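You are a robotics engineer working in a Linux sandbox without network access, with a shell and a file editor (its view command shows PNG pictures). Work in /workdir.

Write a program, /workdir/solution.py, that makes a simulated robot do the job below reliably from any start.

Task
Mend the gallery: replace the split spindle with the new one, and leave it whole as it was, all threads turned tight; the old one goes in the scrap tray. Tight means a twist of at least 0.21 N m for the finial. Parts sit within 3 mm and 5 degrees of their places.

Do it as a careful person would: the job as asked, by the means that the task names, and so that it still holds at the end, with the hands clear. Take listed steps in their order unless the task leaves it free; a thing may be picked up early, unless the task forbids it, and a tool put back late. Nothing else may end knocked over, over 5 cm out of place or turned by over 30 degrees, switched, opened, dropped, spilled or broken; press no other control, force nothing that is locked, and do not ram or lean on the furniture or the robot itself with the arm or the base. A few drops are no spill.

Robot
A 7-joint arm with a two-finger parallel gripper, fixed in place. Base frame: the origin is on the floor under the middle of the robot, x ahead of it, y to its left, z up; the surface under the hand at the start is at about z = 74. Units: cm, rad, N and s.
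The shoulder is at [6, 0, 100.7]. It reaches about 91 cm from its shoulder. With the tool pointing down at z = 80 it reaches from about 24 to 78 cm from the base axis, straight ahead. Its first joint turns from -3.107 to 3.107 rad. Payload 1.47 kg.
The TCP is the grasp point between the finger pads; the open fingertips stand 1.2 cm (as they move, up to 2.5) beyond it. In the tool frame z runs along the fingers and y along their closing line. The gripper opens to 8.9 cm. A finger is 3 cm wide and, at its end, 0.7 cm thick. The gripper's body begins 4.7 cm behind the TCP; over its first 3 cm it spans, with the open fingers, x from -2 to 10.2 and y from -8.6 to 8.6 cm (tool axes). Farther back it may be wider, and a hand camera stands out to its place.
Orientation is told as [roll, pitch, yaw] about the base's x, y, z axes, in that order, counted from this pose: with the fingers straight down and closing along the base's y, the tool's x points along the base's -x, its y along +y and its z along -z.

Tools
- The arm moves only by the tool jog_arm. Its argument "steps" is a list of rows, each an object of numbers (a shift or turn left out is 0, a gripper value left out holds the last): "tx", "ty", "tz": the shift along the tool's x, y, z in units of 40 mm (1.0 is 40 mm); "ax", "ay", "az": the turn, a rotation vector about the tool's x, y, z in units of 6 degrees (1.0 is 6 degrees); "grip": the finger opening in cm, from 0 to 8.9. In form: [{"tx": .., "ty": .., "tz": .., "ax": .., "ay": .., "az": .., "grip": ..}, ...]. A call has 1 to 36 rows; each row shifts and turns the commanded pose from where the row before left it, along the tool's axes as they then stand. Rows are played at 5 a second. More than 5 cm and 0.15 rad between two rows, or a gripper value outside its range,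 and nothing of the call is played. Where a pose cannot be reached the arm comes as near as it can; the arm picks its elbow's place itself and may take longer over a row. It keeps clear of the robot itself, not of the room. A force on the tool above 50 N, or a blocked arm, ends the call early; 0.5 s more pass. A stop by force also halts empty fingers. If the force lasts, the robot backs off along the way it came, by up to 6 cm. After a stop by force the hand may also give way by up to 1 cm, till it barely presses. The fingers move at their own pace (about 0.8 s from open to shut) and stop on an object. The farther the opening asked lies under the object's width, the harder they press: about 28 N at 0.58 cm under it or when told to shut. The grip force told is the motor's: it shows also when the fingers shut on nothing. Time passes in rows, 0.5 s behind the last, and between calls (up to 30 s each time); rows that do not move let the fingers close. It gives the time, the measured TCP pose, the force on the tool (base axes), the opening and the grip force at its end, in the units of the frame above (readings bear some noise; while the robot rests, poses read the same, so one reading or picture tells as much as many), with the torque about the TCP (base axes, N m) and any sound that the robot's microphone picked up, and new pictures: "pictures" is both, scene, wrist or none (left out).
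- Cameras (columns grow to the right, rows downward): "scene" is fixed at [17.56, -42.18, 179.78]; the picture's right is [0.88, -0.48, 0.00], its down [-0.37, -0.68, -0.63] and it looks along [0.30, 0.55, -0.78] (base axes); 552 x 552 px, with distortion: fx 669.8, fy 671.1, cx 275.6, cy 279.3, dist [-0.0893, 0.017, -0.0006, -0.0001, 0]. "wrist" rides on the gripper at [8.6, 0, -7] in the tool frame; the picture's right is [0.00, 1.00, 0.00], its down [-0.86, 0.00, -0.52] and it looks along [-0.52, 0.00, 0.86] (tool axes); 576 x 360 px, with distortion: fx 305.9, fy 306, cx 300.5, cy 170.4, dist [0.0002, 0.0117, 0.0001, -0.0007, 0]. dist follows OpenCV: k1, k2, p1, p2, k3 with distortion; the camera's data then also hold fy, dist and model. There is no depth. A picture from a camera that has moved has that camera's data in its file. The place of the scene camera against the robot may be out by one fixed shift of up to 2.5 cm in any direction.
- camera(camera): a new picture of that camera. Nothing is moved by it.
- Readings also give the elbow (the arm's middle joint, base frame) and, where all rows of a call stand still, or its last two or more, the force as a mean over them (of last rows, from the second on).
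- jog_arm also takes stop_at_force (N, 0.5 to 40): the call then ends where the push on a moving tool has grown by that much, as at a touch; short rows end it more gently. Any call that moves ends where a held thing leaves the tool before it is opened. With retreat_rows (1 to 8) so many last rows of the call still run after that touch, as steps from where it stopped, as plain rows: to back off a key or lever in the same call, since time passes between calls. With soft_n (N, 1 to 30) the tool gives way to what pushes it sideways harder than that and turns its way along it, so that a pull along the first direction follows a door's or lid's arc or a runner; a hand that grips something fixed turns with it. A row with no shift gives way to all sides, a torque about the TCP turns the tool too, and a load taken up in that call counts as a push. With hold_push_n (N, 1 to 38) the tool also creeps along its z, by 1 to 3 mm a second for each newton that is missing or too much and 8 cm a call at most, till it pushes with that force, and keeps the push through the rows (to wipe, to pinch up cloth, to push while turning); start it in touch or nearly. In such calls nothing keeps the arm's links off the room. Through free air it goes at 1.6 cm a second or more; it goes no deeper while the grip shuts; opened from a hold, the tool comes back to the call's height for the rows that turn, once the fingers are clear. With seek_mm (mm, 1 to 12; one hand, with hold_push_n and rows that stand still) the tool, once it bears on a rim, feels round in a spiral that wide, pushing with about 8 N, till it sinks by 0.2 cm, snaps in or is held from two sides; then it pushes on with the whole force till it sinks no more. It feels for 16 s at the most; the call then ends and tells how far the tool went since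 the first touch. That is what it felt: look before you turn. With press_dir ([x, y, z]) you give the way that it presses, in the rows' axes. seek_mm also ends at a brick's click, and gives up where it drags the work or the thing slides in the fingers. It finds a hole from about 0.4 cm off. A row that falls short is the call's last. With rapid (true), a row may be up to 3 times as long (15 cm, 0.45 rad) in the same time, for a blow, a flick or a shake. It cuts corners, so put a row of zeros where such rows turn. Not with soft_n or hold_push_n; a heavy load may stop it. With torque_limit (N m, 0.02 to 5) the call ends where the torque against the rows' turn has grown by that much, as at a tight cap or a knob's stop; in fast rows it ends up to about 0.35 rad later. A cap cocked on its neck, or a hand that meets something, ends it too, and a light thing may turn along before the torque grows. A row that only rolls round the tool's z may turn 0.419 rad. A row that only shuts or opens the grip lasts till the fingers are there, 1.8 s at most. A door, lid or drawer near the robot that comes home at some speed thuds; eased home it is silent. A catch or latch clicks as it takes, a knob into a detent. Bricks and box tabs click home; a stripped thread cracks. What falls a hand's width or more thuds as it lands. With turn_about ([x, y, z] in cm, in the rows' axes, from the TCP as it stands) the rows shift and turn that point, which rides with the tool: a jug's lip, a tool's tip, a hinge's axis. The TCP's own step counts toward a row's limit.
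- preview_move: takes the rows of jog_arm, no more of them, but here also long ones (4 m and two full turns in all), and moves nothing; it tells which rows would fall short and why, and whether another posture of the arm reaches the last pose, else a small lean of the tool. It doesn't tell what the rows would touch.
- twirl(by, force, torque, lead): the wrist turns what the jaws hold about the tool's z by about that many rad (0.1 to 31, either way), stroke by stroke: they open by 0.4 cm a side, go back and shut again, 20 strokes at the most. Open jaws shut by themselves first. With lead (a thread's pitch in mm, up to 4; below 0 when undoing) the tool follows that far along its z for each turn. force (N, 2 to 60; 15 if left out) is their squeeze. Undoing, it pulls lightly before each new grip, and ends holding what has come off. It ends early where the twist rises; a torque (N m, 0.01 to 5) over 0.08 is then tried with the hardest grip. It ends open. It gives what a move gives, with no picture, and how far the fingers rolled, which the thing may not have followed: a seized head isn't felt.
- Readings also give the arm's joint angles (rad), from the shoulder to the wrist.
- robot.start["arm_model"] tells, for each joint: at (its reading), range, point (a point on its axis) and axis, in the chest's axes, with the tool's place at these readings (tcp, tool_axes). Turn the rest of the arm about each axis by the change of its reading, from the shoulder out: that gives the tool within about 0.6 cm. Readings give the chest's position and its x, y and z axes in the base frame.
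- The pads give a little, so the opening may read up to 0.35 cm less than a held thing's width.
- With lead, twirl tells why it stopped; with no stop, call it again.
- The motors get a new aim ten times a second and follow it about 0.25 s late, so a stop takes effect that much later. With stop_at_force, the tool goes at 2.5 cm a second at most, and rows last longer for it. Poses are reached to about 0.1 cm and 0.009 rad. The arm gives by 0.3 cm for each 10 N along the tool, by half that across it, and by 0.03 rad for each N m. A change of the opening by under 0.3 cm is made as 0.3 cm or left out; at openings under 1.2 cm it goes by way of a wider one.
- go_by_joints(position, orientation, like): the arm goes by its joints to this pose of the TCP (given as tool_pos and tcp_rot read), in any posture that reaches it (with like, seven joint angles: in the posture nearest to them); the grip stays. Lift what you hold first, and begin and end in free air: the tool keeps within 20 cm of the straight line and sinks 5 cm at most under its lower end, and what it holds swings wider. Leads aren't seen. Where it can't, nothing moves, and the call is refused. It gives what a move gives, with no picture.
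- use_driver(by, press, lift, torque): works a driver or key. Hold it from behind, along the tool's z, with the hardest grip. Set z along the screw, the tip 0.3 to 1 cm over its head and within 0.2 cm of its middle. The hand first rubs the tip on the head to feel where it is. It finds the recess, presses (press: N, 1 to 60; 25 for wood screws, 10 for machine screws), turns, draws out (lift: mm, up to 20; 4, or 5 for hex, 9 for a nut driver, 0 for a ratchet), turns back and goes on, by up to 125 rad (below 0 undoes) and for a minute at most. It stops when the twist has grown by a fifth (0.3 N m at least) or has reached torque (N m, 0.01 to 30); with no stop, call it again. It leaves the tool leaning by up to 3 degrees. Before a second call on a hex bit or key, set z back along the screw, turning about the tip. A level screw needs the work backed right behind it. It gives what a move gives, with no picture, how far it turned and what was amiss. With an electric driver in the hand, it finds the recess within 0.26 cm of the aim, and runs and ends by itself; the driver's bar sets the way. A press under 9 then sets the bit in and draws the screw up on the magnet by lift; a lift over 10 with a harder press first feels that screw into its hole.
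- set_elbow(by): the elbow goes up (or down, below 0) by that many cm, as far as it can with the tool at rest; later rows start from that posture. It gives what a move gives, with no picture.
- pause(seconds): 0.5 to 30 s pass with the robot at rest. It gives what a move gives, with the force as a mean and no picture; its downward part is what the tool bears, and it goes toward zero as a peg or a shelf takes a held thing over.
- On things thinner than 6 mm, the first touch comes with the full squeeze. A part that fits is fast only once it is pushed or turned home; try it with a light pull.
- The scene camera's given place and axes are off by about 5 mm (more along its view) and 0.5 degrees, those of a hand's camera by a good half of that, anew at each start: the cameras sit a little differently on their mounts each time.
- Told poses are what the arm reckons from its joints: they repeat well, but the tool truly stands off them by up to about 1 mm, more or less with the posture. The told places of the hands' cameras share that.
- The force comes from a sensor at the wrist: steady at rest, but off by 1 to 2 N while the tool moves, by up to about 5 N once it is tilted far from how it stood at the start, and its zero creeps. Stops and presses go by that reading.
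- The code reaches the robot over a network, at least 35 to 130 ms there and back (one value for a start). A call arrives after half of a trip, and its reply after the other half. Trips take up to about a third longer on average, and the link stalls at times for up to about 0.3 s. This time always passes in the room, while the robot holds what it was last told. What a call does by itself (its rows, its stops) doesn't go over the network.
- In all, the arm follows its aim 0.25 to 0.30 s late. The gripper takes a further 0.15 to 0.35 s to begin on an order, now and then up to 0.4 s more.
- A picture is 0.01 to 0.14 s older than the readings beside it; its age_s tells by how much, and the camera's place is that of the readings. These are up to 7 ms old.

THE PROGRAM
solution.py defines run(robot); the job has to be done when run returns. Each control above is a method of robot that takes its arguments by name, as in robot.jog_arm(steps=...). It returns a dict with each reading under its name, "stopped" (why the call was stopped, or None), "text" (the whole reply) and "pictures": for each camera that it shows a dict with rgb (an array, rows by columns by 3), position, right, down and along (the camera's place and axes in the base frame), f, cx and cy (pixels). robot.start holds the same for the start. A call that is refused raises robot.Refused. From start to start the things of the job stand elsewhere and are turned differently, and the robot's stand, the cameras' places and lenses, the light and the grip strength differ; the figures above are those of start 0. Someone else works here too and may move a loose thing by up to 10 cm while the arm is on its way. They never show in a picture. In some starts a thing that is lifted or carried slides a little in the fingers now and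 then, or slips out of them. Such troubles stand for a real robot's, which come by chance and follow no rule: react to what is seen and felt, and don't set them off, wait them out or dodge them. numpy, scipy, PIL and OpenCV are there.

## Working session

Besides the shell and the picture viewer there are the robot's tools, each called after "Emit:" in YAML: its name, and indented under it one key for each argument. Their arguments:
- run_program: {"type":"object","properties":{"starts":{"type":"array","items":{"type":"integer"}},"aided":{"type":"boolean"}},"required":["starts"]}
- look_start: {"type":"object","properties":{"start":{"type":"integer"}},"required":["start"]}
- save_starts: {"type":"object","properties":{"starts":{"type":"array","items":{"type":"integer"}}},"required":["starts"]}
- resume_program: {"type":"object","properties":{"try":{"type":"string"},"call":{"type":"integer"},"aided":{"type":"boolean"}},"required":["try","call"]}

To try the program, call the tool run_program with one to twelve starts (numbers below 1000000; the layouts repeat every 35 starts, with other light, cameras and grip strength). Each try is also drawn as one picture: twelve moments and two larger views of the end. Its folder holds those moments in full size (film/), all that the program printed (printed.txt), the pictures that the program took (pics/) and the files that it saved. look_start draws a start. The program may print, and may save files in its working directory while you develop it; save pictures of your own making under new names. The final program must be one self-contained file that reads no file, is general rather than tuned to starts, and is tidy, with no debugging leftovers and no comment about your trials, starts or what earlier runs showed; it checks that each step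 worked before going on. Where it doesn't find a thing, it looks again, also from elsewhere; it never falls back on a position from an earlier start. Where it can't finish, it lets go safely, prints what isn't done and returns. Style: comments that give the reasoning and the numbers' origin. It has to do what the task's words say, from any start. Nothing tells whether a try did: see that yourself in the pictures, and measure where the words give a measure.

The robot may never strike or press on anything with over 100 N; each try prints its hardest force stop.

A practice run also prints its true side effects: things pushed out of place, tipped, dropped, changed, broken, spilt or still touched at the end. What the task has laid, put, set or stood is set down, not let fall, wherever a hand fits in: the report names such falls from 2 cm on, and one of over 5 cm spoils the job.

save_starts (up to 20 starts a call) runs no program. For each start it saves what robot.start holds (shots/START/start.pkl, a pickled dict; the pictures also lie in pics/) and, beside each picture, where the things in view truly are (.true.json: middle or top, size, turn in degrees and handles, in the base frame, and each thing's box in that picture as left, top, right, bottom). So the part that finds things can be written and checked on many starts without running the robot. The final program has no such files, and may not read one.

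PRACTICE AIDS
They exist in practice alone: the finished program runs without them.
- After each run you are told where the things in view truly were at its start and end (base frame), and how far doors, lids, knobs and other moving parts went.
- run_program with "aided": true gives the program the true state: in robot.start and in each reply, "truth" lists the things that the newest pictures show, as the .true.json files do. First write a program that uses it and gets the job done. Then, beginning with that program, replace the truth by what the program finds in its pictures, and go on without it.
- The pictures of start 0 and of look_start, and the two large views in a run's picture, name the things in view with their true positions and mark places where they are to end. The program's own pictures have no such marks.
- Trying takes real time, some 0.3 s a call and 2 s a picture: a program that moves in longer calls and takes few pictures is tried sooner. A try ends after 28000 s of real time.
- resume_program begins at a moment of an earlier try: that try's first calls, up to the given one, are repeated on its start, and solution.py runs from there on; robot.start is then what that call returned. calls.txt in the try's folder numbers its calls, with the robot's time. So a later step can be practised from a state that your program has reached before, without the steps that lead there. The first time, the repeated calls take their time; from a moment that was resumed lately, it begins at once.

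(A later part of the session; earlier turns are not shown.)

View /workdir/runs/047_start97/film.png

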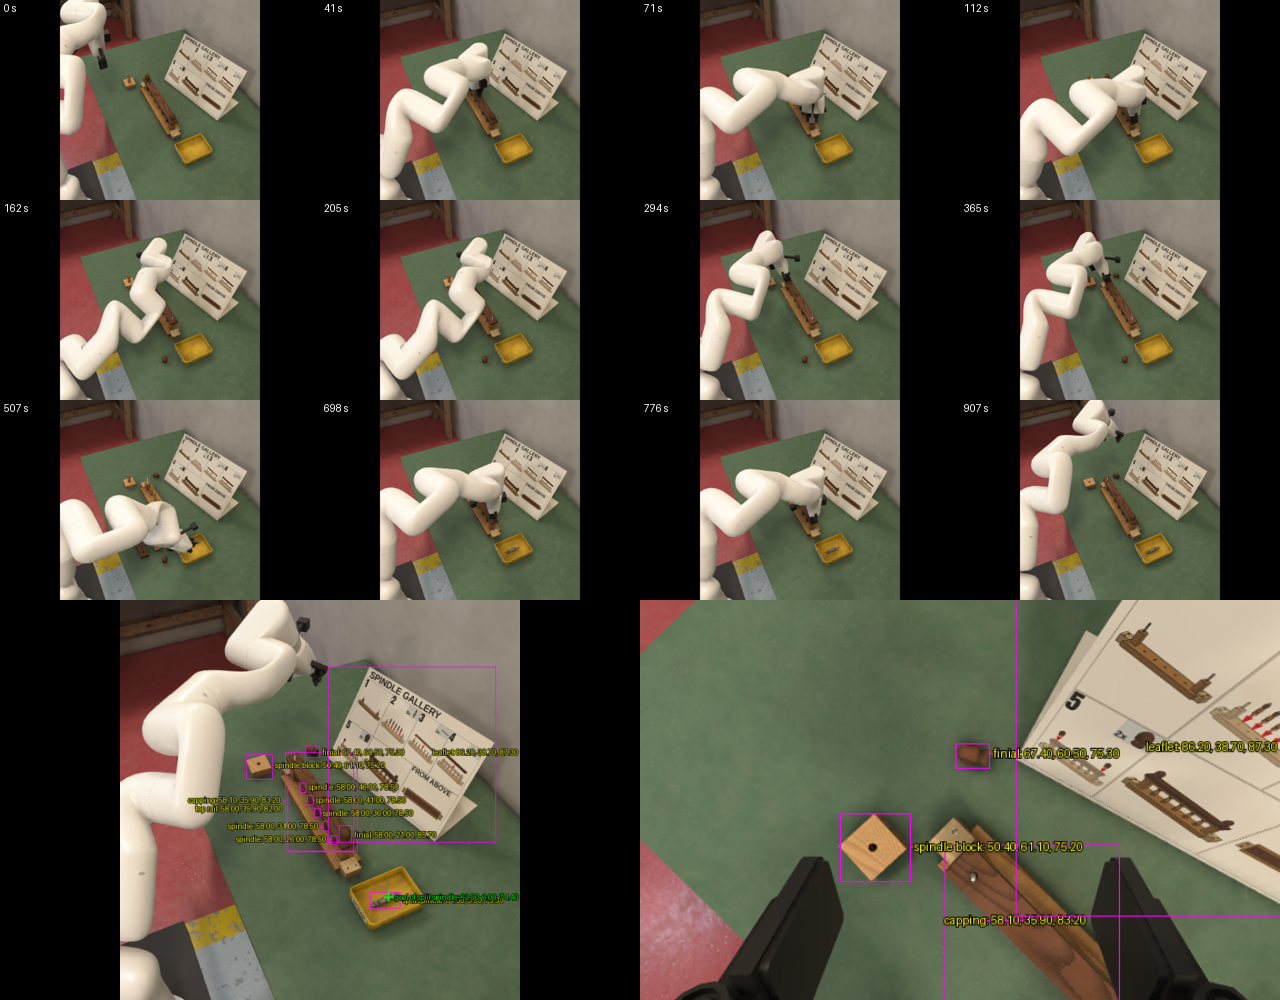

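View /workdir/runs/047_start92/film.png

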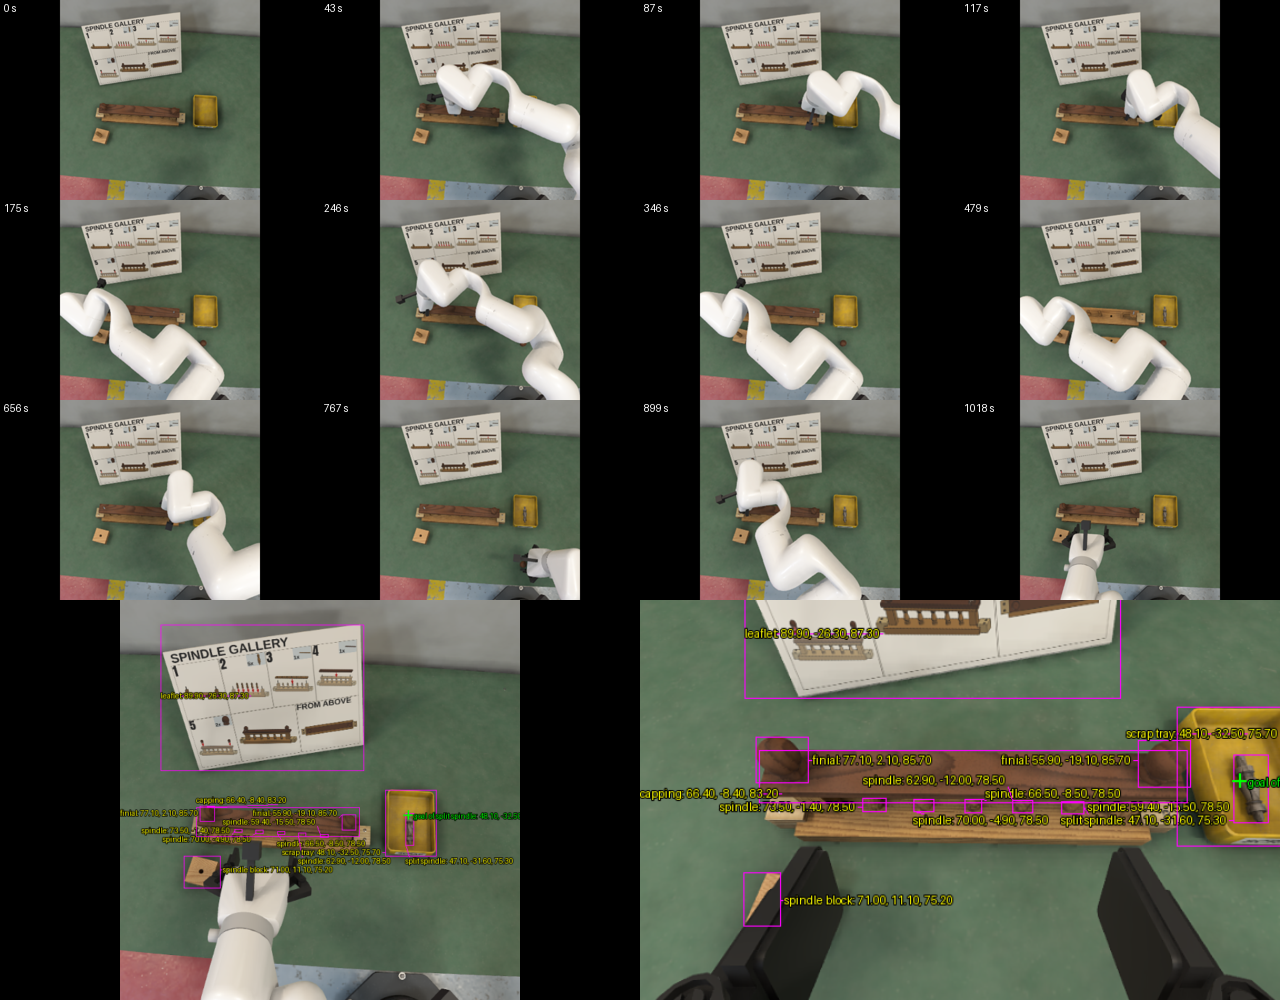

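```bash
cd /workdir; ls runs/047_start97 runs/047_start97/pics | head -100; cat runs/047_start97/printed.txt; wc -l dev/src/*.py
```

```text
runs/047_start97:
calls.txt
film
film.png
pics
printed.txt
solution.py

runs/047_start97/pics:
000_scene.json
000_scene.png
000_wrist.json
000_wrist.png
006_wrist.json
006_wrist.png
010_wrist.json
010_wrist.png
013_wrist.json
013_wrist.png
017_wrist.json
017_wrist.png
021_wrist.json
021_wrist.png
025_wrist.json
025_wrist.png
207_wrist.json
207_wrist.png
210_wrist.json
210_wrist.png
213_wrist.json
213_wrist.png
216_wrist.json
216_wrist.png
219_wrist.json
219_wrist.png
223_wrist.json
223_wrist.png
269_wrist.json
269_wrist.png
272_wrist.json
272_wrist.png
286_wrist.json
286_wrist.png
295_wrist.json
295_wrist.png
298_wrist.json
298_wrist.png
301_wrist.json
301_wrist.png
327_wrist.json
327_wrist.png
330_wrist.json
330_wrist.png
355_wrist.json
355_wrist.png
358_wrist.json
358_wrist.png
384_wrist.json
384_wrist.png
387_wrist.json
387_wrist.png
390_wrist.json
390_wrist.png
393_wrist.json
393_wrist.png
485_wrist.json
485_wrist.png
488_wrist.json
488_wrist.png
491_wrist.json
491_wrist.png
494_wrist.json
494_wrist.png
497_wrist.json
497_wrist.png
500_wrist.json
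500_wrist.png
503_wrist.json
503_wrist.png
506_wrist.json
506_wrist.png
509_wrist.json
509_wrist.png
512_wrist.json
512_wrist.png
515_wrist.json
515_wrist.png
518_wrist.json
518_wrist.png
522_wrist.json
522_wrist.png
525_wrist.json
525_wrist.png
528_wrist.json
528_wrist.png
531_wrist.json
531_wrist.png
534_wrist.json
534_wrist.png
537_wrist.json
Mishap: the finial has slipped out of the fingers.
Mishap: the fingers did not close on the finial.
Mishap: the top rail has slipped out of the fingers.
Mishap: the hand cannot get at the finial.
Mishap: the hand cannot get at the finial.
Mishap: the hand cannot get at the finial.
Mishap: the hand cannot get at the finial.
Mishap: the hand cannot get at the finial.
Mishap: the hand cannot get at the finial.
Mishap: the hand cannot get at the finial.
Not done, as the hand cannot get at the finial: screw on the second finial; see the gallery whole.
  174 dev/src/a_geom.py
  190 dev/src/b_vision.py
  179 dev/src/c_arm.py
  108 dev/src/d_bench.py
  304 dev/src/e_hand.py
  461 dev/src/f_job.py
 1416 total
```

```bash
cd /workdir/dev; cat src/c_arm.py src/d_bench.py
```

```text
# ---------------------------------------------------------------- the arm
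# The fingers always close along a level line, so a pose of the hand is a place, an azimuth (where
# its camera side faces) and a lean (of the fingers from straight down toward that azimuth).

FINGERS_DOWN = np.diag([-1.0, 1.0, -1.0])   # the tool's axes at roll = pitch = yaw = 0
CAMERA, CAMERA_ALONG = np.array([8.6, 0, -7.0]), np.array([-0.52, 0, 0.854])   # in the tool's frame
LOOK_DOWN = rad(31)   # the lean at which the camera looks straight down
OPEN = 8.9
TIPS = 2.45           # how far the tips of nearly shut fingers stand beyond the TCP


def hand_axes(azimuth, lean):
    z = heading(azimuth) * np.sin(lean) - UP * np.cos(lean)
    x = heading(azimuth) * np.cos(lean) + UP * np.sin(lean)
    return np.column_stack([x, np.cross(z, x), z])


def hand_at(point, azimuth, lean=0.0, beyond=0.0):
    """The pose that has this point so far beyond the TCP."""
    R = hand_axes(azimuth, lean)
    return Pose(point - beyond * R[:, 2], R)


def hand_angles(pose):
    return bearing(pose.R[:, 1]) + np.pi / 2, np.arctan2(pose.R[2, 0], -pose.R[2, 2])


@functools.lru_cache
def hand_points(gap):
    """Points that fill the hand with its fingers this far open, in the tool's frame."""
    half = gap / 2
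    blocks = [((-2.6, 2.6), (-half - 4.2, half + 4.2), (-7.7, -4.7)),   # body and finger links
              ((-3.8, 3.8), (-3.8, 3.8), (-16, -7.7)),                  # wrist
              ((-6.3, -3.8), (-3, 3), (-13.5, -8)),                     # box at its back
              ((3, 11), (-2.5, 2.5), (-10.5, -6.3))]                    # camera
    for thick, span in ((0.8, (0.3, TIPS)), (1.3, (-2, 0.3)), (2.2, (-4.7, -2.8))):   # fingers, from the tip
        blocks += [((-1.5, 1.5), (side * half, side * (half + thick)), span) for side in (-1, 1)]
    return np.array([point for block in blocks for point in itertools.product(
        *[np.linspace(a, b, 2 + int(abs(b - a) / 1.5)) for a, b in block])])


class Arm:
    """Moves the hand. Rows count from the pose last commanded, so that pose is kept in aim."""

    LEAST_STRETCH, MOST_STRETCH = 20.0, 63.6   # shoulder to wrist; the links give 64.9 at most

    def __init__(self, robot):
        self.robot, self.reading = robot, robot.start
        self.shoulder = np.add(robot.start["chest position"],
                               np.array(robot.start["arm_model"]["point"][1]) @ robot.start["chest axes"])
        self.aim = self.pose
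        self.opening = self.gap

    @property
    def pose(self):
        return Pose(self.reading["tool_pos"],
                    Rotation.from_euler("xyz", self.reading["tcp_rot"]).as_matrix() @ FINGERS_DOWN)

    @property
    def gap(self):
        return self.reading["finger_gap"]

    @property
    def wound_up(self):
        """Near a stretched-out shoulder or wrist the arm may turn joint 3 or 5 half round. It stays
        that way, and then the joints beside them run out of range."""
        return np.abs(self.reading["joint angles"])[[2, 4]].max() > 1.6

    def outward(self, point):
        return bearing(point - self.shoulder)

    def twist(self, pose):
        """How far the last joint stands from its middle; it ends at 3.05 rad either way."""
        return wrap(hand_angles(pose)[0] - self.outward(pose.p))

    def stretch(self, pose):
        # By the arm's model the wrist lies 24.67 behind the TCP and 7.6 off the tool's axis.
        back = pose.p - 24.67 * pose.R[:, 2] - self.shoulder
        along = back @ pose.R[:, 2]
        return np.hypot(along, distance(back, along * pose.R[:, 2]) - 7.6)

    def reaches(self, pose):
        most_twist = 2.62 if abs(hand_angles(pose)[1]) < rad(8) else 1.9
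        return self.LEAST_STRETCH < self.stretch(pose) <= self.MOST_STRETCH and abs(self.twist(pose)) < most_twist

    def drawn_in(self, pose):
        """The pose, brought as far toward the shoulder as the arm's length asks."""
        for _ in range(60):
            if self.stretch(pose) <= self.MOST_STRETCH:
                break
            pose = pose + -0.3 * heading(self.outward(pose.p))
        return pose

    def line(self, start, end, step):
        """Poses along a straight line, turning the way that keeps the last joint off its ends."""
        (azimuth, lean), end_lean = hand_angles(start), hand_angles(end)[1]
        swing = self.twist(end) - self.twist(start) + wrap(self.outward(end.p) - self.outward(start.p))
        count = max(1, distance(start.p, end.p) / step, np.hypot(swing, end_lean - lean) / 0.13)
        return [hand_at(start.p + s * (end.p - start.p), azimuth + s * swing, lean + s * (end_lean - lean))
                for s in np.linspace(0, 1, int(np.ceil(count)) + 1)[1:]]

    def follow(self, poses, grip=None, **options):
        """Play one row for each pose; False if the call was stopped on the way."""
        for first in range(0, len(poses), 36):
            rows, path = [], [self.aim]
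            for pose in poses[first:first + 36]:
                # The robot rounds each row; rounding it here lets the next row make up for that.
                change = path[-1].inv() @ pose
                shift, spin = np.round(change.p, 2), np.round(turn_of(change.R), 4)
                rows.append(dict(zip(("tx", "ty", "tz", "ax", "ay", "az"),
                                     np.r_[shift / 4, spin / rad(6)].tolist())))
                path.append(path[-1] @ Pose(shift, turn(spin)))
            if grip is not None:
                rows[0]["grip"] = self.opening = float(grip)
            self.reading = self.robot.jog_arm(steps=rows, pictures="none", **options)
            self.aim = path[-1]
            if self.reading["stopped"]:
                self.aim = self.nearest(path) if options else self.pose
                return False
            if self.miss(self.aim) > 1.0:   # a row fell short
                self.aim = self.pose
                return False
        return True

    def miss(self, pose):
        """How far the hand is from this pose, a turn counting as at a lever of 15 cm."""
        off = self.pose.inv() @ pose
        return np.linalg.norm(off.p) + 15 * np.linalg.norm(turn_of(off.R))

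    def nearest(self, path):
        """After a stop that was asked for, the command lies on the path, as far along as the hand got."""
        k = int(np.argmin([self.miss(pose) for pose in path]))
        close = path[max(k - 1, 0):k + 2]
        return min((a @ Pose(s * (a.inv() @ b).p, turn(s * turn_of(a.R.T @ b.R)))
                    for a, b in zip(close, close[1:]) for s in np.linspace(0, 1, 41)), key=self.miss)

    def move(self, goal, step=3.0, **options):
        return self.follow(self.line(self.aim, goal, step), **options)

    def grip(self, opening):
        if not self.follow([self.aim], grip=opening):   # a stop halts the fingers too
            self.follow([self.aim], grip=opening)

    def rest(self):
        """Stand still for a moment; gives the mean force and moment."""
        self.follow([self.aim] * 3)
        return np.array(self.reading["ft_force"]), np.array(self.reading["moment"])

    def settle(self, goal):
        """In free air, go to the goal and take out what the hand stands off it (up to 0.1 cm)."""
        self.move(goal)
        for _ in range(2):
            self.rest()
            if self.miss(goal) < 0.07:
                break
            self.aim = self.pose
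            self.follow([goal])

    def seek(self):
        """Press down and feel round till the held thing sinks onto a pin. The command may be left
        on the spiral, up to 0.7 cm from the hand, so the next fine move has to settle."""
        self.reading = self.robot.jog_arm(steps=[{}, {}], hold_push_n=5, seek_mm=5,
                                          press_dir=(-UP @ self.aim.R).tolist(), pictures="none")
        self.aim = self.pose

    def unwind(self):
        """Turn the hand on the spot to face outward, elbow up and the last joint in its middle."""
        pose = self.drawn_in(hand_at(self.pose.p, self.outward(self.pose.p)))
        try:
            self.reading = self.robot.go_by_joints(
                position=pose.p.tolist(),
                orientation=Rotation.from_matrix(pose.R @ FINGERS_DOWN).as_euler("xyz").tolist(),
                like=[float(self.outward(pose.p)), 0.3, 0, 1.6, 0, 1.2, 0])
            self.aim = pose
        except self.robot.Refused:
            self.aim = self.pose
            self.move(pose)


# ---------------------------------------------------------------- what stands on the table

class Bench:
    """The things of the job, and maps (1 cm cells, in the gallery's frame) of bare table and of the
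    instruction card that stands behind the gallery."""

    HALF = 65

    def __init__(self):
        self.base = Thing("base", BASE)
        self.spindles = [Thing("spindle", SPINDLE) for _ in SOCKET_XS]
        self.rail = Thing("top rail", RAIL, WOOD, 3.0, flat_or_on_edge(33.6, 3.0))
        self.capping = Thing("capping", CAPPING, WOOD, 4.0, flat_or_on_edge(34.8, 4.0))
        self.finials = [Thing("finial", FINIAL, WOOD, FINIAL_WIDTH,
                              [Rest((2.5, 2.5, 2.0), 0.1), lying(3.9, 2.5, 1.2, rad(2))]) for _ in range(2)]
        self.spare = Thing("new spindle", SPINDLE, WOOD, 1.6, [lying(7.8, 1.4, 0.9, 0)])
        self.block = Thing("spindle block", BLOCK, WOOD, rests=[Rest((6.0, 6.0, 2.4), np.pi / 2)])
        self.tray = Thing("scrap tray", TRAY, YELLOW, rests=[Rest((11.0, 15.0, 3.0), np.pi)])
        self.things = [self.base, *self.spindles, self.rail, self.capping, *self.finials,
                       self.spare, self.block, self.tray]
        self.seats = {thing: Pose(place) for thing, place in [
            (self.base, (0, 0, 0)), (self.rail, (0, 0, RAIL_SEAT)), (self.capping, (0, 0, CAPPING_SEAT)),
            *zip(self.finials, [(STUD_X, 0, FINIAL_SEAT), (-STUD_X, 0, FINIAL_SEAT)]),
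            *zip(self.spindles, [(x, 0, SPINDLE_SEAT) for x in SOCKET_XS])]}
        self.fitted = set(self.seats)   # the things that sit in their seats
        self.planks = (self.rail, self.capping)
        self.spare.holder = self.block
        self.split = None
        self.gallery = None
        line = np.arange(-self.HALF, self.HALF + 1.0)
        self.cells = np.dstack([*np.meshgrid(line, line), np.zeros((len(line),) * 2)])
        self.bare = np.zeros(self.cells.shape[:2], bool)
        self.white = self.bare.copy()
        self.to_card = np.full(self.bare.shape, 99.0)

    def known(self, *but):
        return [thing for thing in self.things if thing.pose is not None and thing not in but]

    def seat(self, thing):
        return self.gallery @ self.seats[thing]

    def assembly(self):
        """The gallery's pieces as it now stands, in its own frame."""
        return [self.seats[thing] @ piece for thing in self.things if thing in self.fitted for piece in thing.pieces]

    def set_gallery(self, pose):
        self.gallery = pose
        for thing in self.fitted:
            thing.pose = self.seat(thing)

    def on_table(self, point):
        return np.r_[point[:2], self.gallery.p[2]]

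    def free(self, thing, pose):
        """Note that a thing is out of its seat or holder, and is to be looked for under this pose."""
        self.fitted.discard(thing)
        thing.holder = None
        thing.pose = Pose(self.on_table(pose @ thing.middle), turn(UP * pose.yaw)) @ thing.rests[0].pose

    def leave(self, thing, pose):
        """Note where a thing has left the fingers. Over its seat or holder it is taken to be in it."""
        if thing in self.seats and distance(pose.p[:2], self.seat(thing).p[:2]) < 1.5:
            self.fitted.add(thing)
            thing.pose = self.seat(thing)
        elif not thing.holder:
            self.free(thing, pose)

    def chart(self, view):
        """Add what this view shows to the maps."""
        cells = self.gallery @ self.cells
        self.bare |= view.at(view.table, cells) > 0.9
        white = (view.light > 0.25) & (abs(view.red - 0.22) < 0.12) & (abs(view.blue - 0.15) < 0.17)
        self.white |= (view.at(white, cells) > 0.9) & (self.cells[..., 1] > 5)
        card = cv2.morphologyEx((self.white & ~self.bare).astype(np.uint8), cv2.MORPH_OPEN, np.ones((2, 2)))
        card = cv2.morphologyEx(card, cv2.MORPH_CLOSE, np.ones((9, 9)))   # over its drawings
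        self.to_card = np.minimum(cv2.distanceTransform(1 - card, cv2.DIST_L2, 5), 99) \
            - cv2.distanceTransform(card, cv2.DIST_L2, 5)

    def shun(self, point):
        """Note that the table is not bare at this point."""
        self.bare &= np.linalg.norm(self.gallery @ self.cells - self.on_table(point), axis=2) > 2

    def room(self, points, *but):
        """The least distance from these points (base frame) to the card and to all things but those named."""
        local = self.gallery.inv() @ points
        # The card is a tent 26.5 high whose face falls back by 0.36 for each cm of height.
        column, row = np.clip(np.round(local[:, :2]).astype(int) + self.HALF, 0, 2 * self.HALF).T
        least = np.maximum(self.to_card[row, column] + 0.33 * local[:, 2], local[:, 2] - 27).min()
        low = points[local[:, 2] < 18]   # nothing else stands higher than the finials
        for thing in self.known(*but):
            inside = thing.pose.inv() @ low
            for piece in thing.pieces:
                beyond = np.maximum(np.maximum(piece.min(0) - inside, inside - piece.max(0)), 0)
                least = min(least, np.linalg.norm(beyond, axis=1).min(initial=99))
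        return least

    def free_places(self, thing, margin, booked=()):
        """Places where the thing can lie along the gallery with this margin (x, y) of bare table round
        it, clear of all other things and of the booked (thing, pose) pairs."""
        taken = (~self.bare).astype(np.uint8)
        for other, pose in [*((other, other.pose) for other in self.known(thing)), *booked]:
            for piece in other.pieces:
                corners = (self.gallery.inv() @ (pose @ piece))[:, :2] + self.HALF
                fill(taken, cv2.convexHull(corners.astype(np.float32))[:, 0])
        half = np.round(np.vstack(thing.pieces).max(0)[:2] + margin).astype(int)
        return self.gallery @ self.cells[cv2.dilate(taken, np.ones(2 * half[::-1] + 1, np.uint8)) == 0]
```

```bash
cd /workdir/dev; cat src/e_hand.py
```

```text
# ---------------------------------------------------------------- looking, moving and holding

HOVER = 5.5   # over a grasp; the fingertips then clear the tallest part by more than 1 cm


class Worker:
    """The arm at the bench: it finds things, moves clear of them, takes them and sets them down."""

    def __init__(self, robot):
        self.robot, self.arm, self.bench = robot, Arm(robot), Bench()
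        self.mount = np.zeros(6)
        self.held = None   # the thing in the fingers
        self.hold = None   # its pose in the tool's frame

    # -- moving

    def room(self, poses, gap, *but):
        """The least distance that the hand and its load keep from other things in these poses."""
        if self.bench.gallery is None:
            return 99
        hand = np.vstack([pose @ hand_points(gap) for pose in poses])
        load = hand[:1]
        if self.held and self.held not in but:
            points = np.vstack([np.linspace(piece, piece[::-1], 7).reshape(-1, 3) if len(piece) == 8
                                else piece[::4] for piece in self.held.pieces])
            load = np.vstack([pose @ self.hold @ points for pose in poses])
        if min(hand[:, 2].min() - 0.1, load[:, 2].min() + 0.3) < self.bench.gallery.p[2]:
            return -1
        return self.bench.room(np.vstack([hand, load]), self.held, *but)

    def fits(self, poses, gap, *but, margin=0.2):
        return all(map(self.arm.reaches, poses)) and self.room(poses, gap, *but) > margin

    def over(self, pose, height=HOVER):
        return self.arm.drawn_in(pose + height * UP)

    def go(self, goal, gap=None):
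        """Go up, across and down to the goal, no higher than it takes to pass everything by 1.5 cm."""
        arm = self.arm
        for again in (False, True):
            if again or arm.wound_up and not self.held:
                self.rise()
                arm.unwind()
            start = arm.aim = arm.aim if arm.miss(arm.aim) < 0.3 else arm.pose
            width = max(arm.gap, gap or 0)
            at_ends = min(1.5, self.room([start], width) - 0.1, self.room([goal], width) - 0.1)
            for height in max(start.p[2], goal.p[2]) + np.arange(0, 24, 2.0):
                corners = [start, self.over(start, height - start.p[2]), self.over(goal, height - goal.p[2]), goal]
                up, level, down = ([arm.drawn_in(pose) for pose in arm.line(a, b, 2.5 if self.held else 4.0) + [b]
                                    if distance(a.p, b.p) + distance(a.R, b.R) > 0.01]
                                   for a, b in zip(corners, corners[1:]))
                if self.room([corners[1]] + level, width) >= 1.5 and self.room([start] + up + down, width) >= at_ends:
                    break
            arrived = arm.follow(up + level + down or [goal], grip=gap)
            self.check_grip()
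            if arrived:
                return
            if arm.reading["stopped"]:
                arm.move(self.over(arm.aim, 4))
                raise Mishap("the hand met something on its way")
        raise Mishap("the arm could not reach a pose")

    def rise(self):
        """Up to where the hand can swing freely: the card's top is at 100.5, and a swing may dip by 5."""
        self.arm.move(self.over(self.arm.aim, max(0, 108 - self.arm.aim.p[2])))

    def sink(self, goal, force, past=0.5):
        """Go straight down at 1 cm/s till a touch; gives the height over the goal at which it ended."""
        self.arm.move(goal + -past * UP, step=0.2, stop_at_force=force)
        self.check_grip()
        return self.arm.pose.p[2] - goal.p[2]

    def lift(self, height, force=None):
        """Draw the held thing straight up out of its seat. With a force it is a test: where that force
        does not free the thing, the hand comes back down and the answer is False."""
        start, thing = self.arm.aim, self.held
        for limit in [force] if force else [7, 12]:   # the pads slip from about 14 N on
            free = self.arm.move(start + height * UP, step=0.4, stop_at_force=limit)
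            self.check_grip()
            if free:
                self.bench.free(thing, start @ self.hold)
                return True
        self.arm.move(start, step=0.3, stop_at_force=10)
        if force:
            return False
        self.let_go()
        raise Mishap(f"the {thing.name} does not come free")

    # -- looking

    def picture(self):
        self.arm.rest()
        self.check_grip()
        if self.held:
            self.held.pose = self.arm.pose @ self.hold
        view = View(self.robot.camera(camera="wrist")["pictures"]["wrist"], self.mount)
        if self.bench.gallery is not None:
            self.bench.chart(view)
        return view

    def look_at(self, point, span, azimuth=None, lean=LOOK_DOWN):
        """A picture of the point from about that far off, from the nearest pose that the arm can take."""
        azimuth = self.arm.outward(point) if azimuth is None else azimuth
        changes = itertools.product((0, 0.35, -0.35, 0.7, -0.7, 1.2, -1.2),
                                    (0, 0.15, -0.15, 0.3, -0.3, 0.45, -0.54, 0.6), (1, 1.25, 0.85))
        for swing, tip, scale in sorted(changes, key=lambda c: abs(c[0]) + 1.5 * abs(c[1]) + abs(c[2] - 1)):
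            R = hand_axes(azimuth + swing, lean + tip)
            pose = Pose(point - R @ (CAMERA + span * scale * CAMERA_ALONG), R)
            if self.fits([pose], OPEN, margin=2):
                self.go(pose, None if self.held else OPEN)
                break
        return self.picture()

    def spot(self, view, thing, centre=None, radius=22):
        """Look for a loose thing in this view, where it last was or else round centre; True if it is there."""
        bench = self.bench
        riders = [other for other in bench.things if other.holder is thing]
        others = bench.known(thing, *riders)
        centre = bench.on_table(thing.pose.p if centre is None else centre)

        def tried(guess):
            pose = fit([(view, thing.pieces)], guess, ON_TABLE, thing.colour)
            if thing.colour == WOOD and bench.room(pose @ [thing.middle], thing, *riders) <= 0:
                return 0, pose   # it has taken the outline of another wooden part
            return view.agreement(thing.pieces, pose, thing.colour, others) or 0, pose

        found = [tried(thing.pose)] if thing.pose is not None else []
        if not found or found[0][0] < 0.9:
            patch = DARK_WOOD if thing in (bench.capping, *bench.finials) else thing.colour
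            found += [tried(guess) for rest in thing.rests
                      for _, guess in likely_places(view, patch, rest, centre, radius, others)]
        score, pose = max(found, key=lambda pair: pair[0], default=(0, None))
        if score < 0.8:
            return False
        thing.pose = pose
        for rider in riders:
            rider.pose = pose + SPARE_SEAT * UP
        return True

    def look_down_on(self, thing):
        middle = thing.pose @ thing.middle
        if thing not in self.bench.planks:
            return self.look_at(middle, 19 + 0.8 * np.ptp(np.vstack(thing.pieces)[:, 1]))
        broadside = thing.pose.yaw + np.pi / 2   # a plank fits the picture only across it
        if abs(wrap(broadside - self.arm.outward(middle))) > np.pi / 2:
            broadside += np.pi
        return self.look_at(middle, 26, broadside)

    def find(self, thing):
        """Find a loose thing and measure it from close above; failing that, search the whole bench.
        Gives the last view."""
        gallery, last = self.bench.gallery, thing.pose
        sweep = [gallery @ (x, y, 0) for y in (-12, 6) for x in (0, -26, 26)] \
            + [gallery @ (x, -8, 0) for x in (-45, 48)]
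        if last is not None:
            sweep = [None, last.p] + sorted(sweep, key=lambda point: distance(point, last.p))
        for point in sweep:
            if point is None or self.spot(self.look_at(point, 38), thing, point, 40):
                for _ in range(3):
                    before, view = thing.pose.p, self.look_down_on(thing)
                    if not self.spot(view, thing):
                        break
                    if distance(before, thing.pose.p) < 2:
                        return view
                thing.pose = last   # what was seen from afar has not held up
        raise NotSeen(f"the {thing.name} is not to be seen on the table")

    def stays(self, thing):
        """Whether a loose thing, seen from right over it, is still where it was found."""
        before = thing.pose
        if not self.spot(self.picture(), thing, radius=12):
            return False
        shift = before.inv() @ thing.pose.p
        if thing in self.bench.planks and abs(shift[0]) < 1.5 and abs(shift[1]) < 0.5:
            thing.pose = before   # from here its ends hardly show, so the earlier measure is the better
        return distance(before.p, thing.pose.p) < 0.5

    def review(self):
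        """Find all loose things anew, since one that has been moved may be in the way."""
        for thing in self.bench.known():
            if thing not in self.bench.fitted and not thing.holder:
                with contextlib.suppress(Mishap):
                    self.find(thing)

    # -- holding

    def take(self, thing, grasps):
        """Grip the thing by the first of grasps() that fits. A loose thing is found first, by its own
        outline or its holder's, and seen again from right over it."""
        arm = self.arm
        mark = None if thing in self.bench.fitted else thing.holder or thing
        for _ in range(4):
            if mark:
                self.find(mark)
            grasp, gap = next(((pose, gap) for gap in thing.width + np.array([1.8, 0.9]) for pose in grasps()
                               if arm.reaches(pose + 2.2 * UP) and self.fits([pose, self.over(pose)], gap, thing)),
                              (None, None))
            if grasp is None:
                raise NoRoom(f"the hand cannot get at the {thing.name}")
            self.go(self.over(grasp), gap)
            before = thing.pose.p
            if not mark or self.stays(mark):
                break
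        else:
            raise Mishap(f"the {thing.name} does not stay where it was seen")
        grasp += thing.pose.p - before
        arm.settle(self.over(grasp, 3))
        if not arm.move(grasp, step=0.5, stop_at_force=5) and distance(arm.pose.p, grasp.p) > 0.3:
            arm.move(self.over(grasp))
            raise Mishap(f"the fingers met something over the {thing.name}")
        arm.rest()
        hold = grasp.inv() @ thing.pose + (arm.pose.inv() @ grasp).p * [1, 0, 1]   # the pads centre it along y
        arm.grip(0)
        if abs(arm.gap - thing.width) > 0.35:   # as much as the pads give
            arm.grip(gap)
            arm.move(self.over(grasp))
            if not mark or self.stays(mark):
                self.bench.free(thing, thing.pose)
            raise Mishap(f"the fingers did not close on the {thing.name}")
        self.held, self.hold = thing, hold

    def grasps_lying(self, point, axis, leans):
        """Grasps across a thing that lies on the table, at this point of its axis and with the hand
        leaning in from where the axis points. The pads' lowest corner keeps 0.25 cm off the table."""
        for lean in rad(leans):
            R, side = hand_axes(bearing(axis) + np.pi * (lean > 0), lean), np.sign(lean)
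            inward = np.array([side, 0, -1])
            inward = inward * (point[2] - self.bench.gallery.p[2] - 0.25) / (R @ inward)[2]
            yield Pose(point - R @ ((-1.5 * side, 0, TIPS) + inward), R)

    def check_grip(self):
        """Raise a Mishap if the held thing has left the fingers."""
        thing = self.held
        if thing and self.arm.opening == 0 and self.arm.gap < 0.6 * thing.width:
            self.held = None
            self.bench.leave(thing, self.arm.pose @ self.hold)
            raise Mishap(f"the {thing.name} has slipped out of the fingers")

    def held_lean(self):
        """The lean of the hand at which the held thing is upright."""
        axis = self.hold.R[:, 2]
        return np.arctan2(axis[0], -axis[2])

    def hand_for(self, point, azimuth):
        """The hand's pose that has the held thing upright with its foot at this point."""
        R = hand_axes(azimuth, self.held_lean())
        return Pose(point - R @ self.hold.p, R)

    def hands_to_lay(self, point, azimuths):
        """The hand's poses that lay the held thing on its side at this point, the flattest first."""
        points = self.hold @ np.vstack(self.held.pieces)
        leans = rad([-36, -14, -5, 5, 30, 38, 46])
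        for lean in sorted(leans, key=lambda lean: abs(np.cos(lean - self.held_lean()))):
            for azimuth in azimuths:
                R = hand_axes(azimuth, lean)
                load = points @ R.T
                yield Pose(point - np.r_[(load.min(0) + load.max(0))[:2] / 2, load[:, 2].min()], R)

    def set_down(self, hand):
        """From over this pose, lower the held thing till it bears, and let go."""
        thing = self.held
        force = 5 if thing in self.bench.planks else 2.5   # 2 N on one end levels a plank in the fingers
        if not self.arm.move(hand + 1.5 * UP, step=0.5, stop_at_force=force + 0.5):
            self.check_grip()
            self.arm.move(self.over(hand))
            self.bench.shun(hand @ self.hold @ thing.middle)
            raise Mishap(f"something lies where the {thing.name} was to be put down")
        self.sink(hand, force, past=1.5)
        self.let_go()

    def drag(self, plank, grasps):
        """Press the spread fingertips on a plank and draw it along the table till one of these grasps of
        it has room. The pads hold it better than the table does, and one on its edge rolls flat."""
        arm, bench = self.arm, self.bench
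        spread, tips = 6.0, 2.1   # the fingers' opening, and how far their tips then stand beyond the TCP
        middle, across = bench.on_table(plank.pose @ plank.middle), heading(plank.pose.yaw + np.pi / 2)
        top = middle + (PLANK if plank.upright else plank.width) * UP
        presses = [hand_at(top + aside * across, bearing(side * across), beyond=tips)
                   for aside in (0, 0.8, -0.8) for side in (1, -1)]
        presses = [press for press in presses if self.fits([press, self.over(press)], spread, plank)]
        spine = plank.pose @ (plank.middle + np.linspace((-17, 0, 0), (17, 0, 0), 18))
        for shift in sorted(bench.free_places(plank, (1, 1)) - middle, key=np.linalg.norm)[:300]:
            steps = np.linspace(0, shift, 8)[1:]
            press = next((pose for pose in presses if self.fits([pose + step for step in steps], spread, plank)), None)
            if press and (plank.upright or abs(shift @ across) > 2.5) \
                    and bench.room(np.vstack([spine + step for step in steps]), plank) > 0.5 \
                    and any(self.fits([grasp + shift], plank.width + 1.8, plank, margin=1) for grasp in grasps):
                break
        else:
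            raise Mishap(f"the {plank.name} is hemmed in")
        self.go(self.over(press), spread)
        self.sink(press, 2)
        arm.move(arm.aim + shift, step=0.3, hold_push_n=5)
        arm.aim = arm.pose
        arm.move(self.over(arm.aim))
        bench.free(plank, plank.pose + shift)

    def let_go(self):
        thing, self.held = self.held, None
        self.bench.leave(thing, self.arm.pose @ self.hold)
        self.arm.grip(thing.width + 1.6)
        self.arm.move(self.over(self.arm.aim), step=2.0)
```

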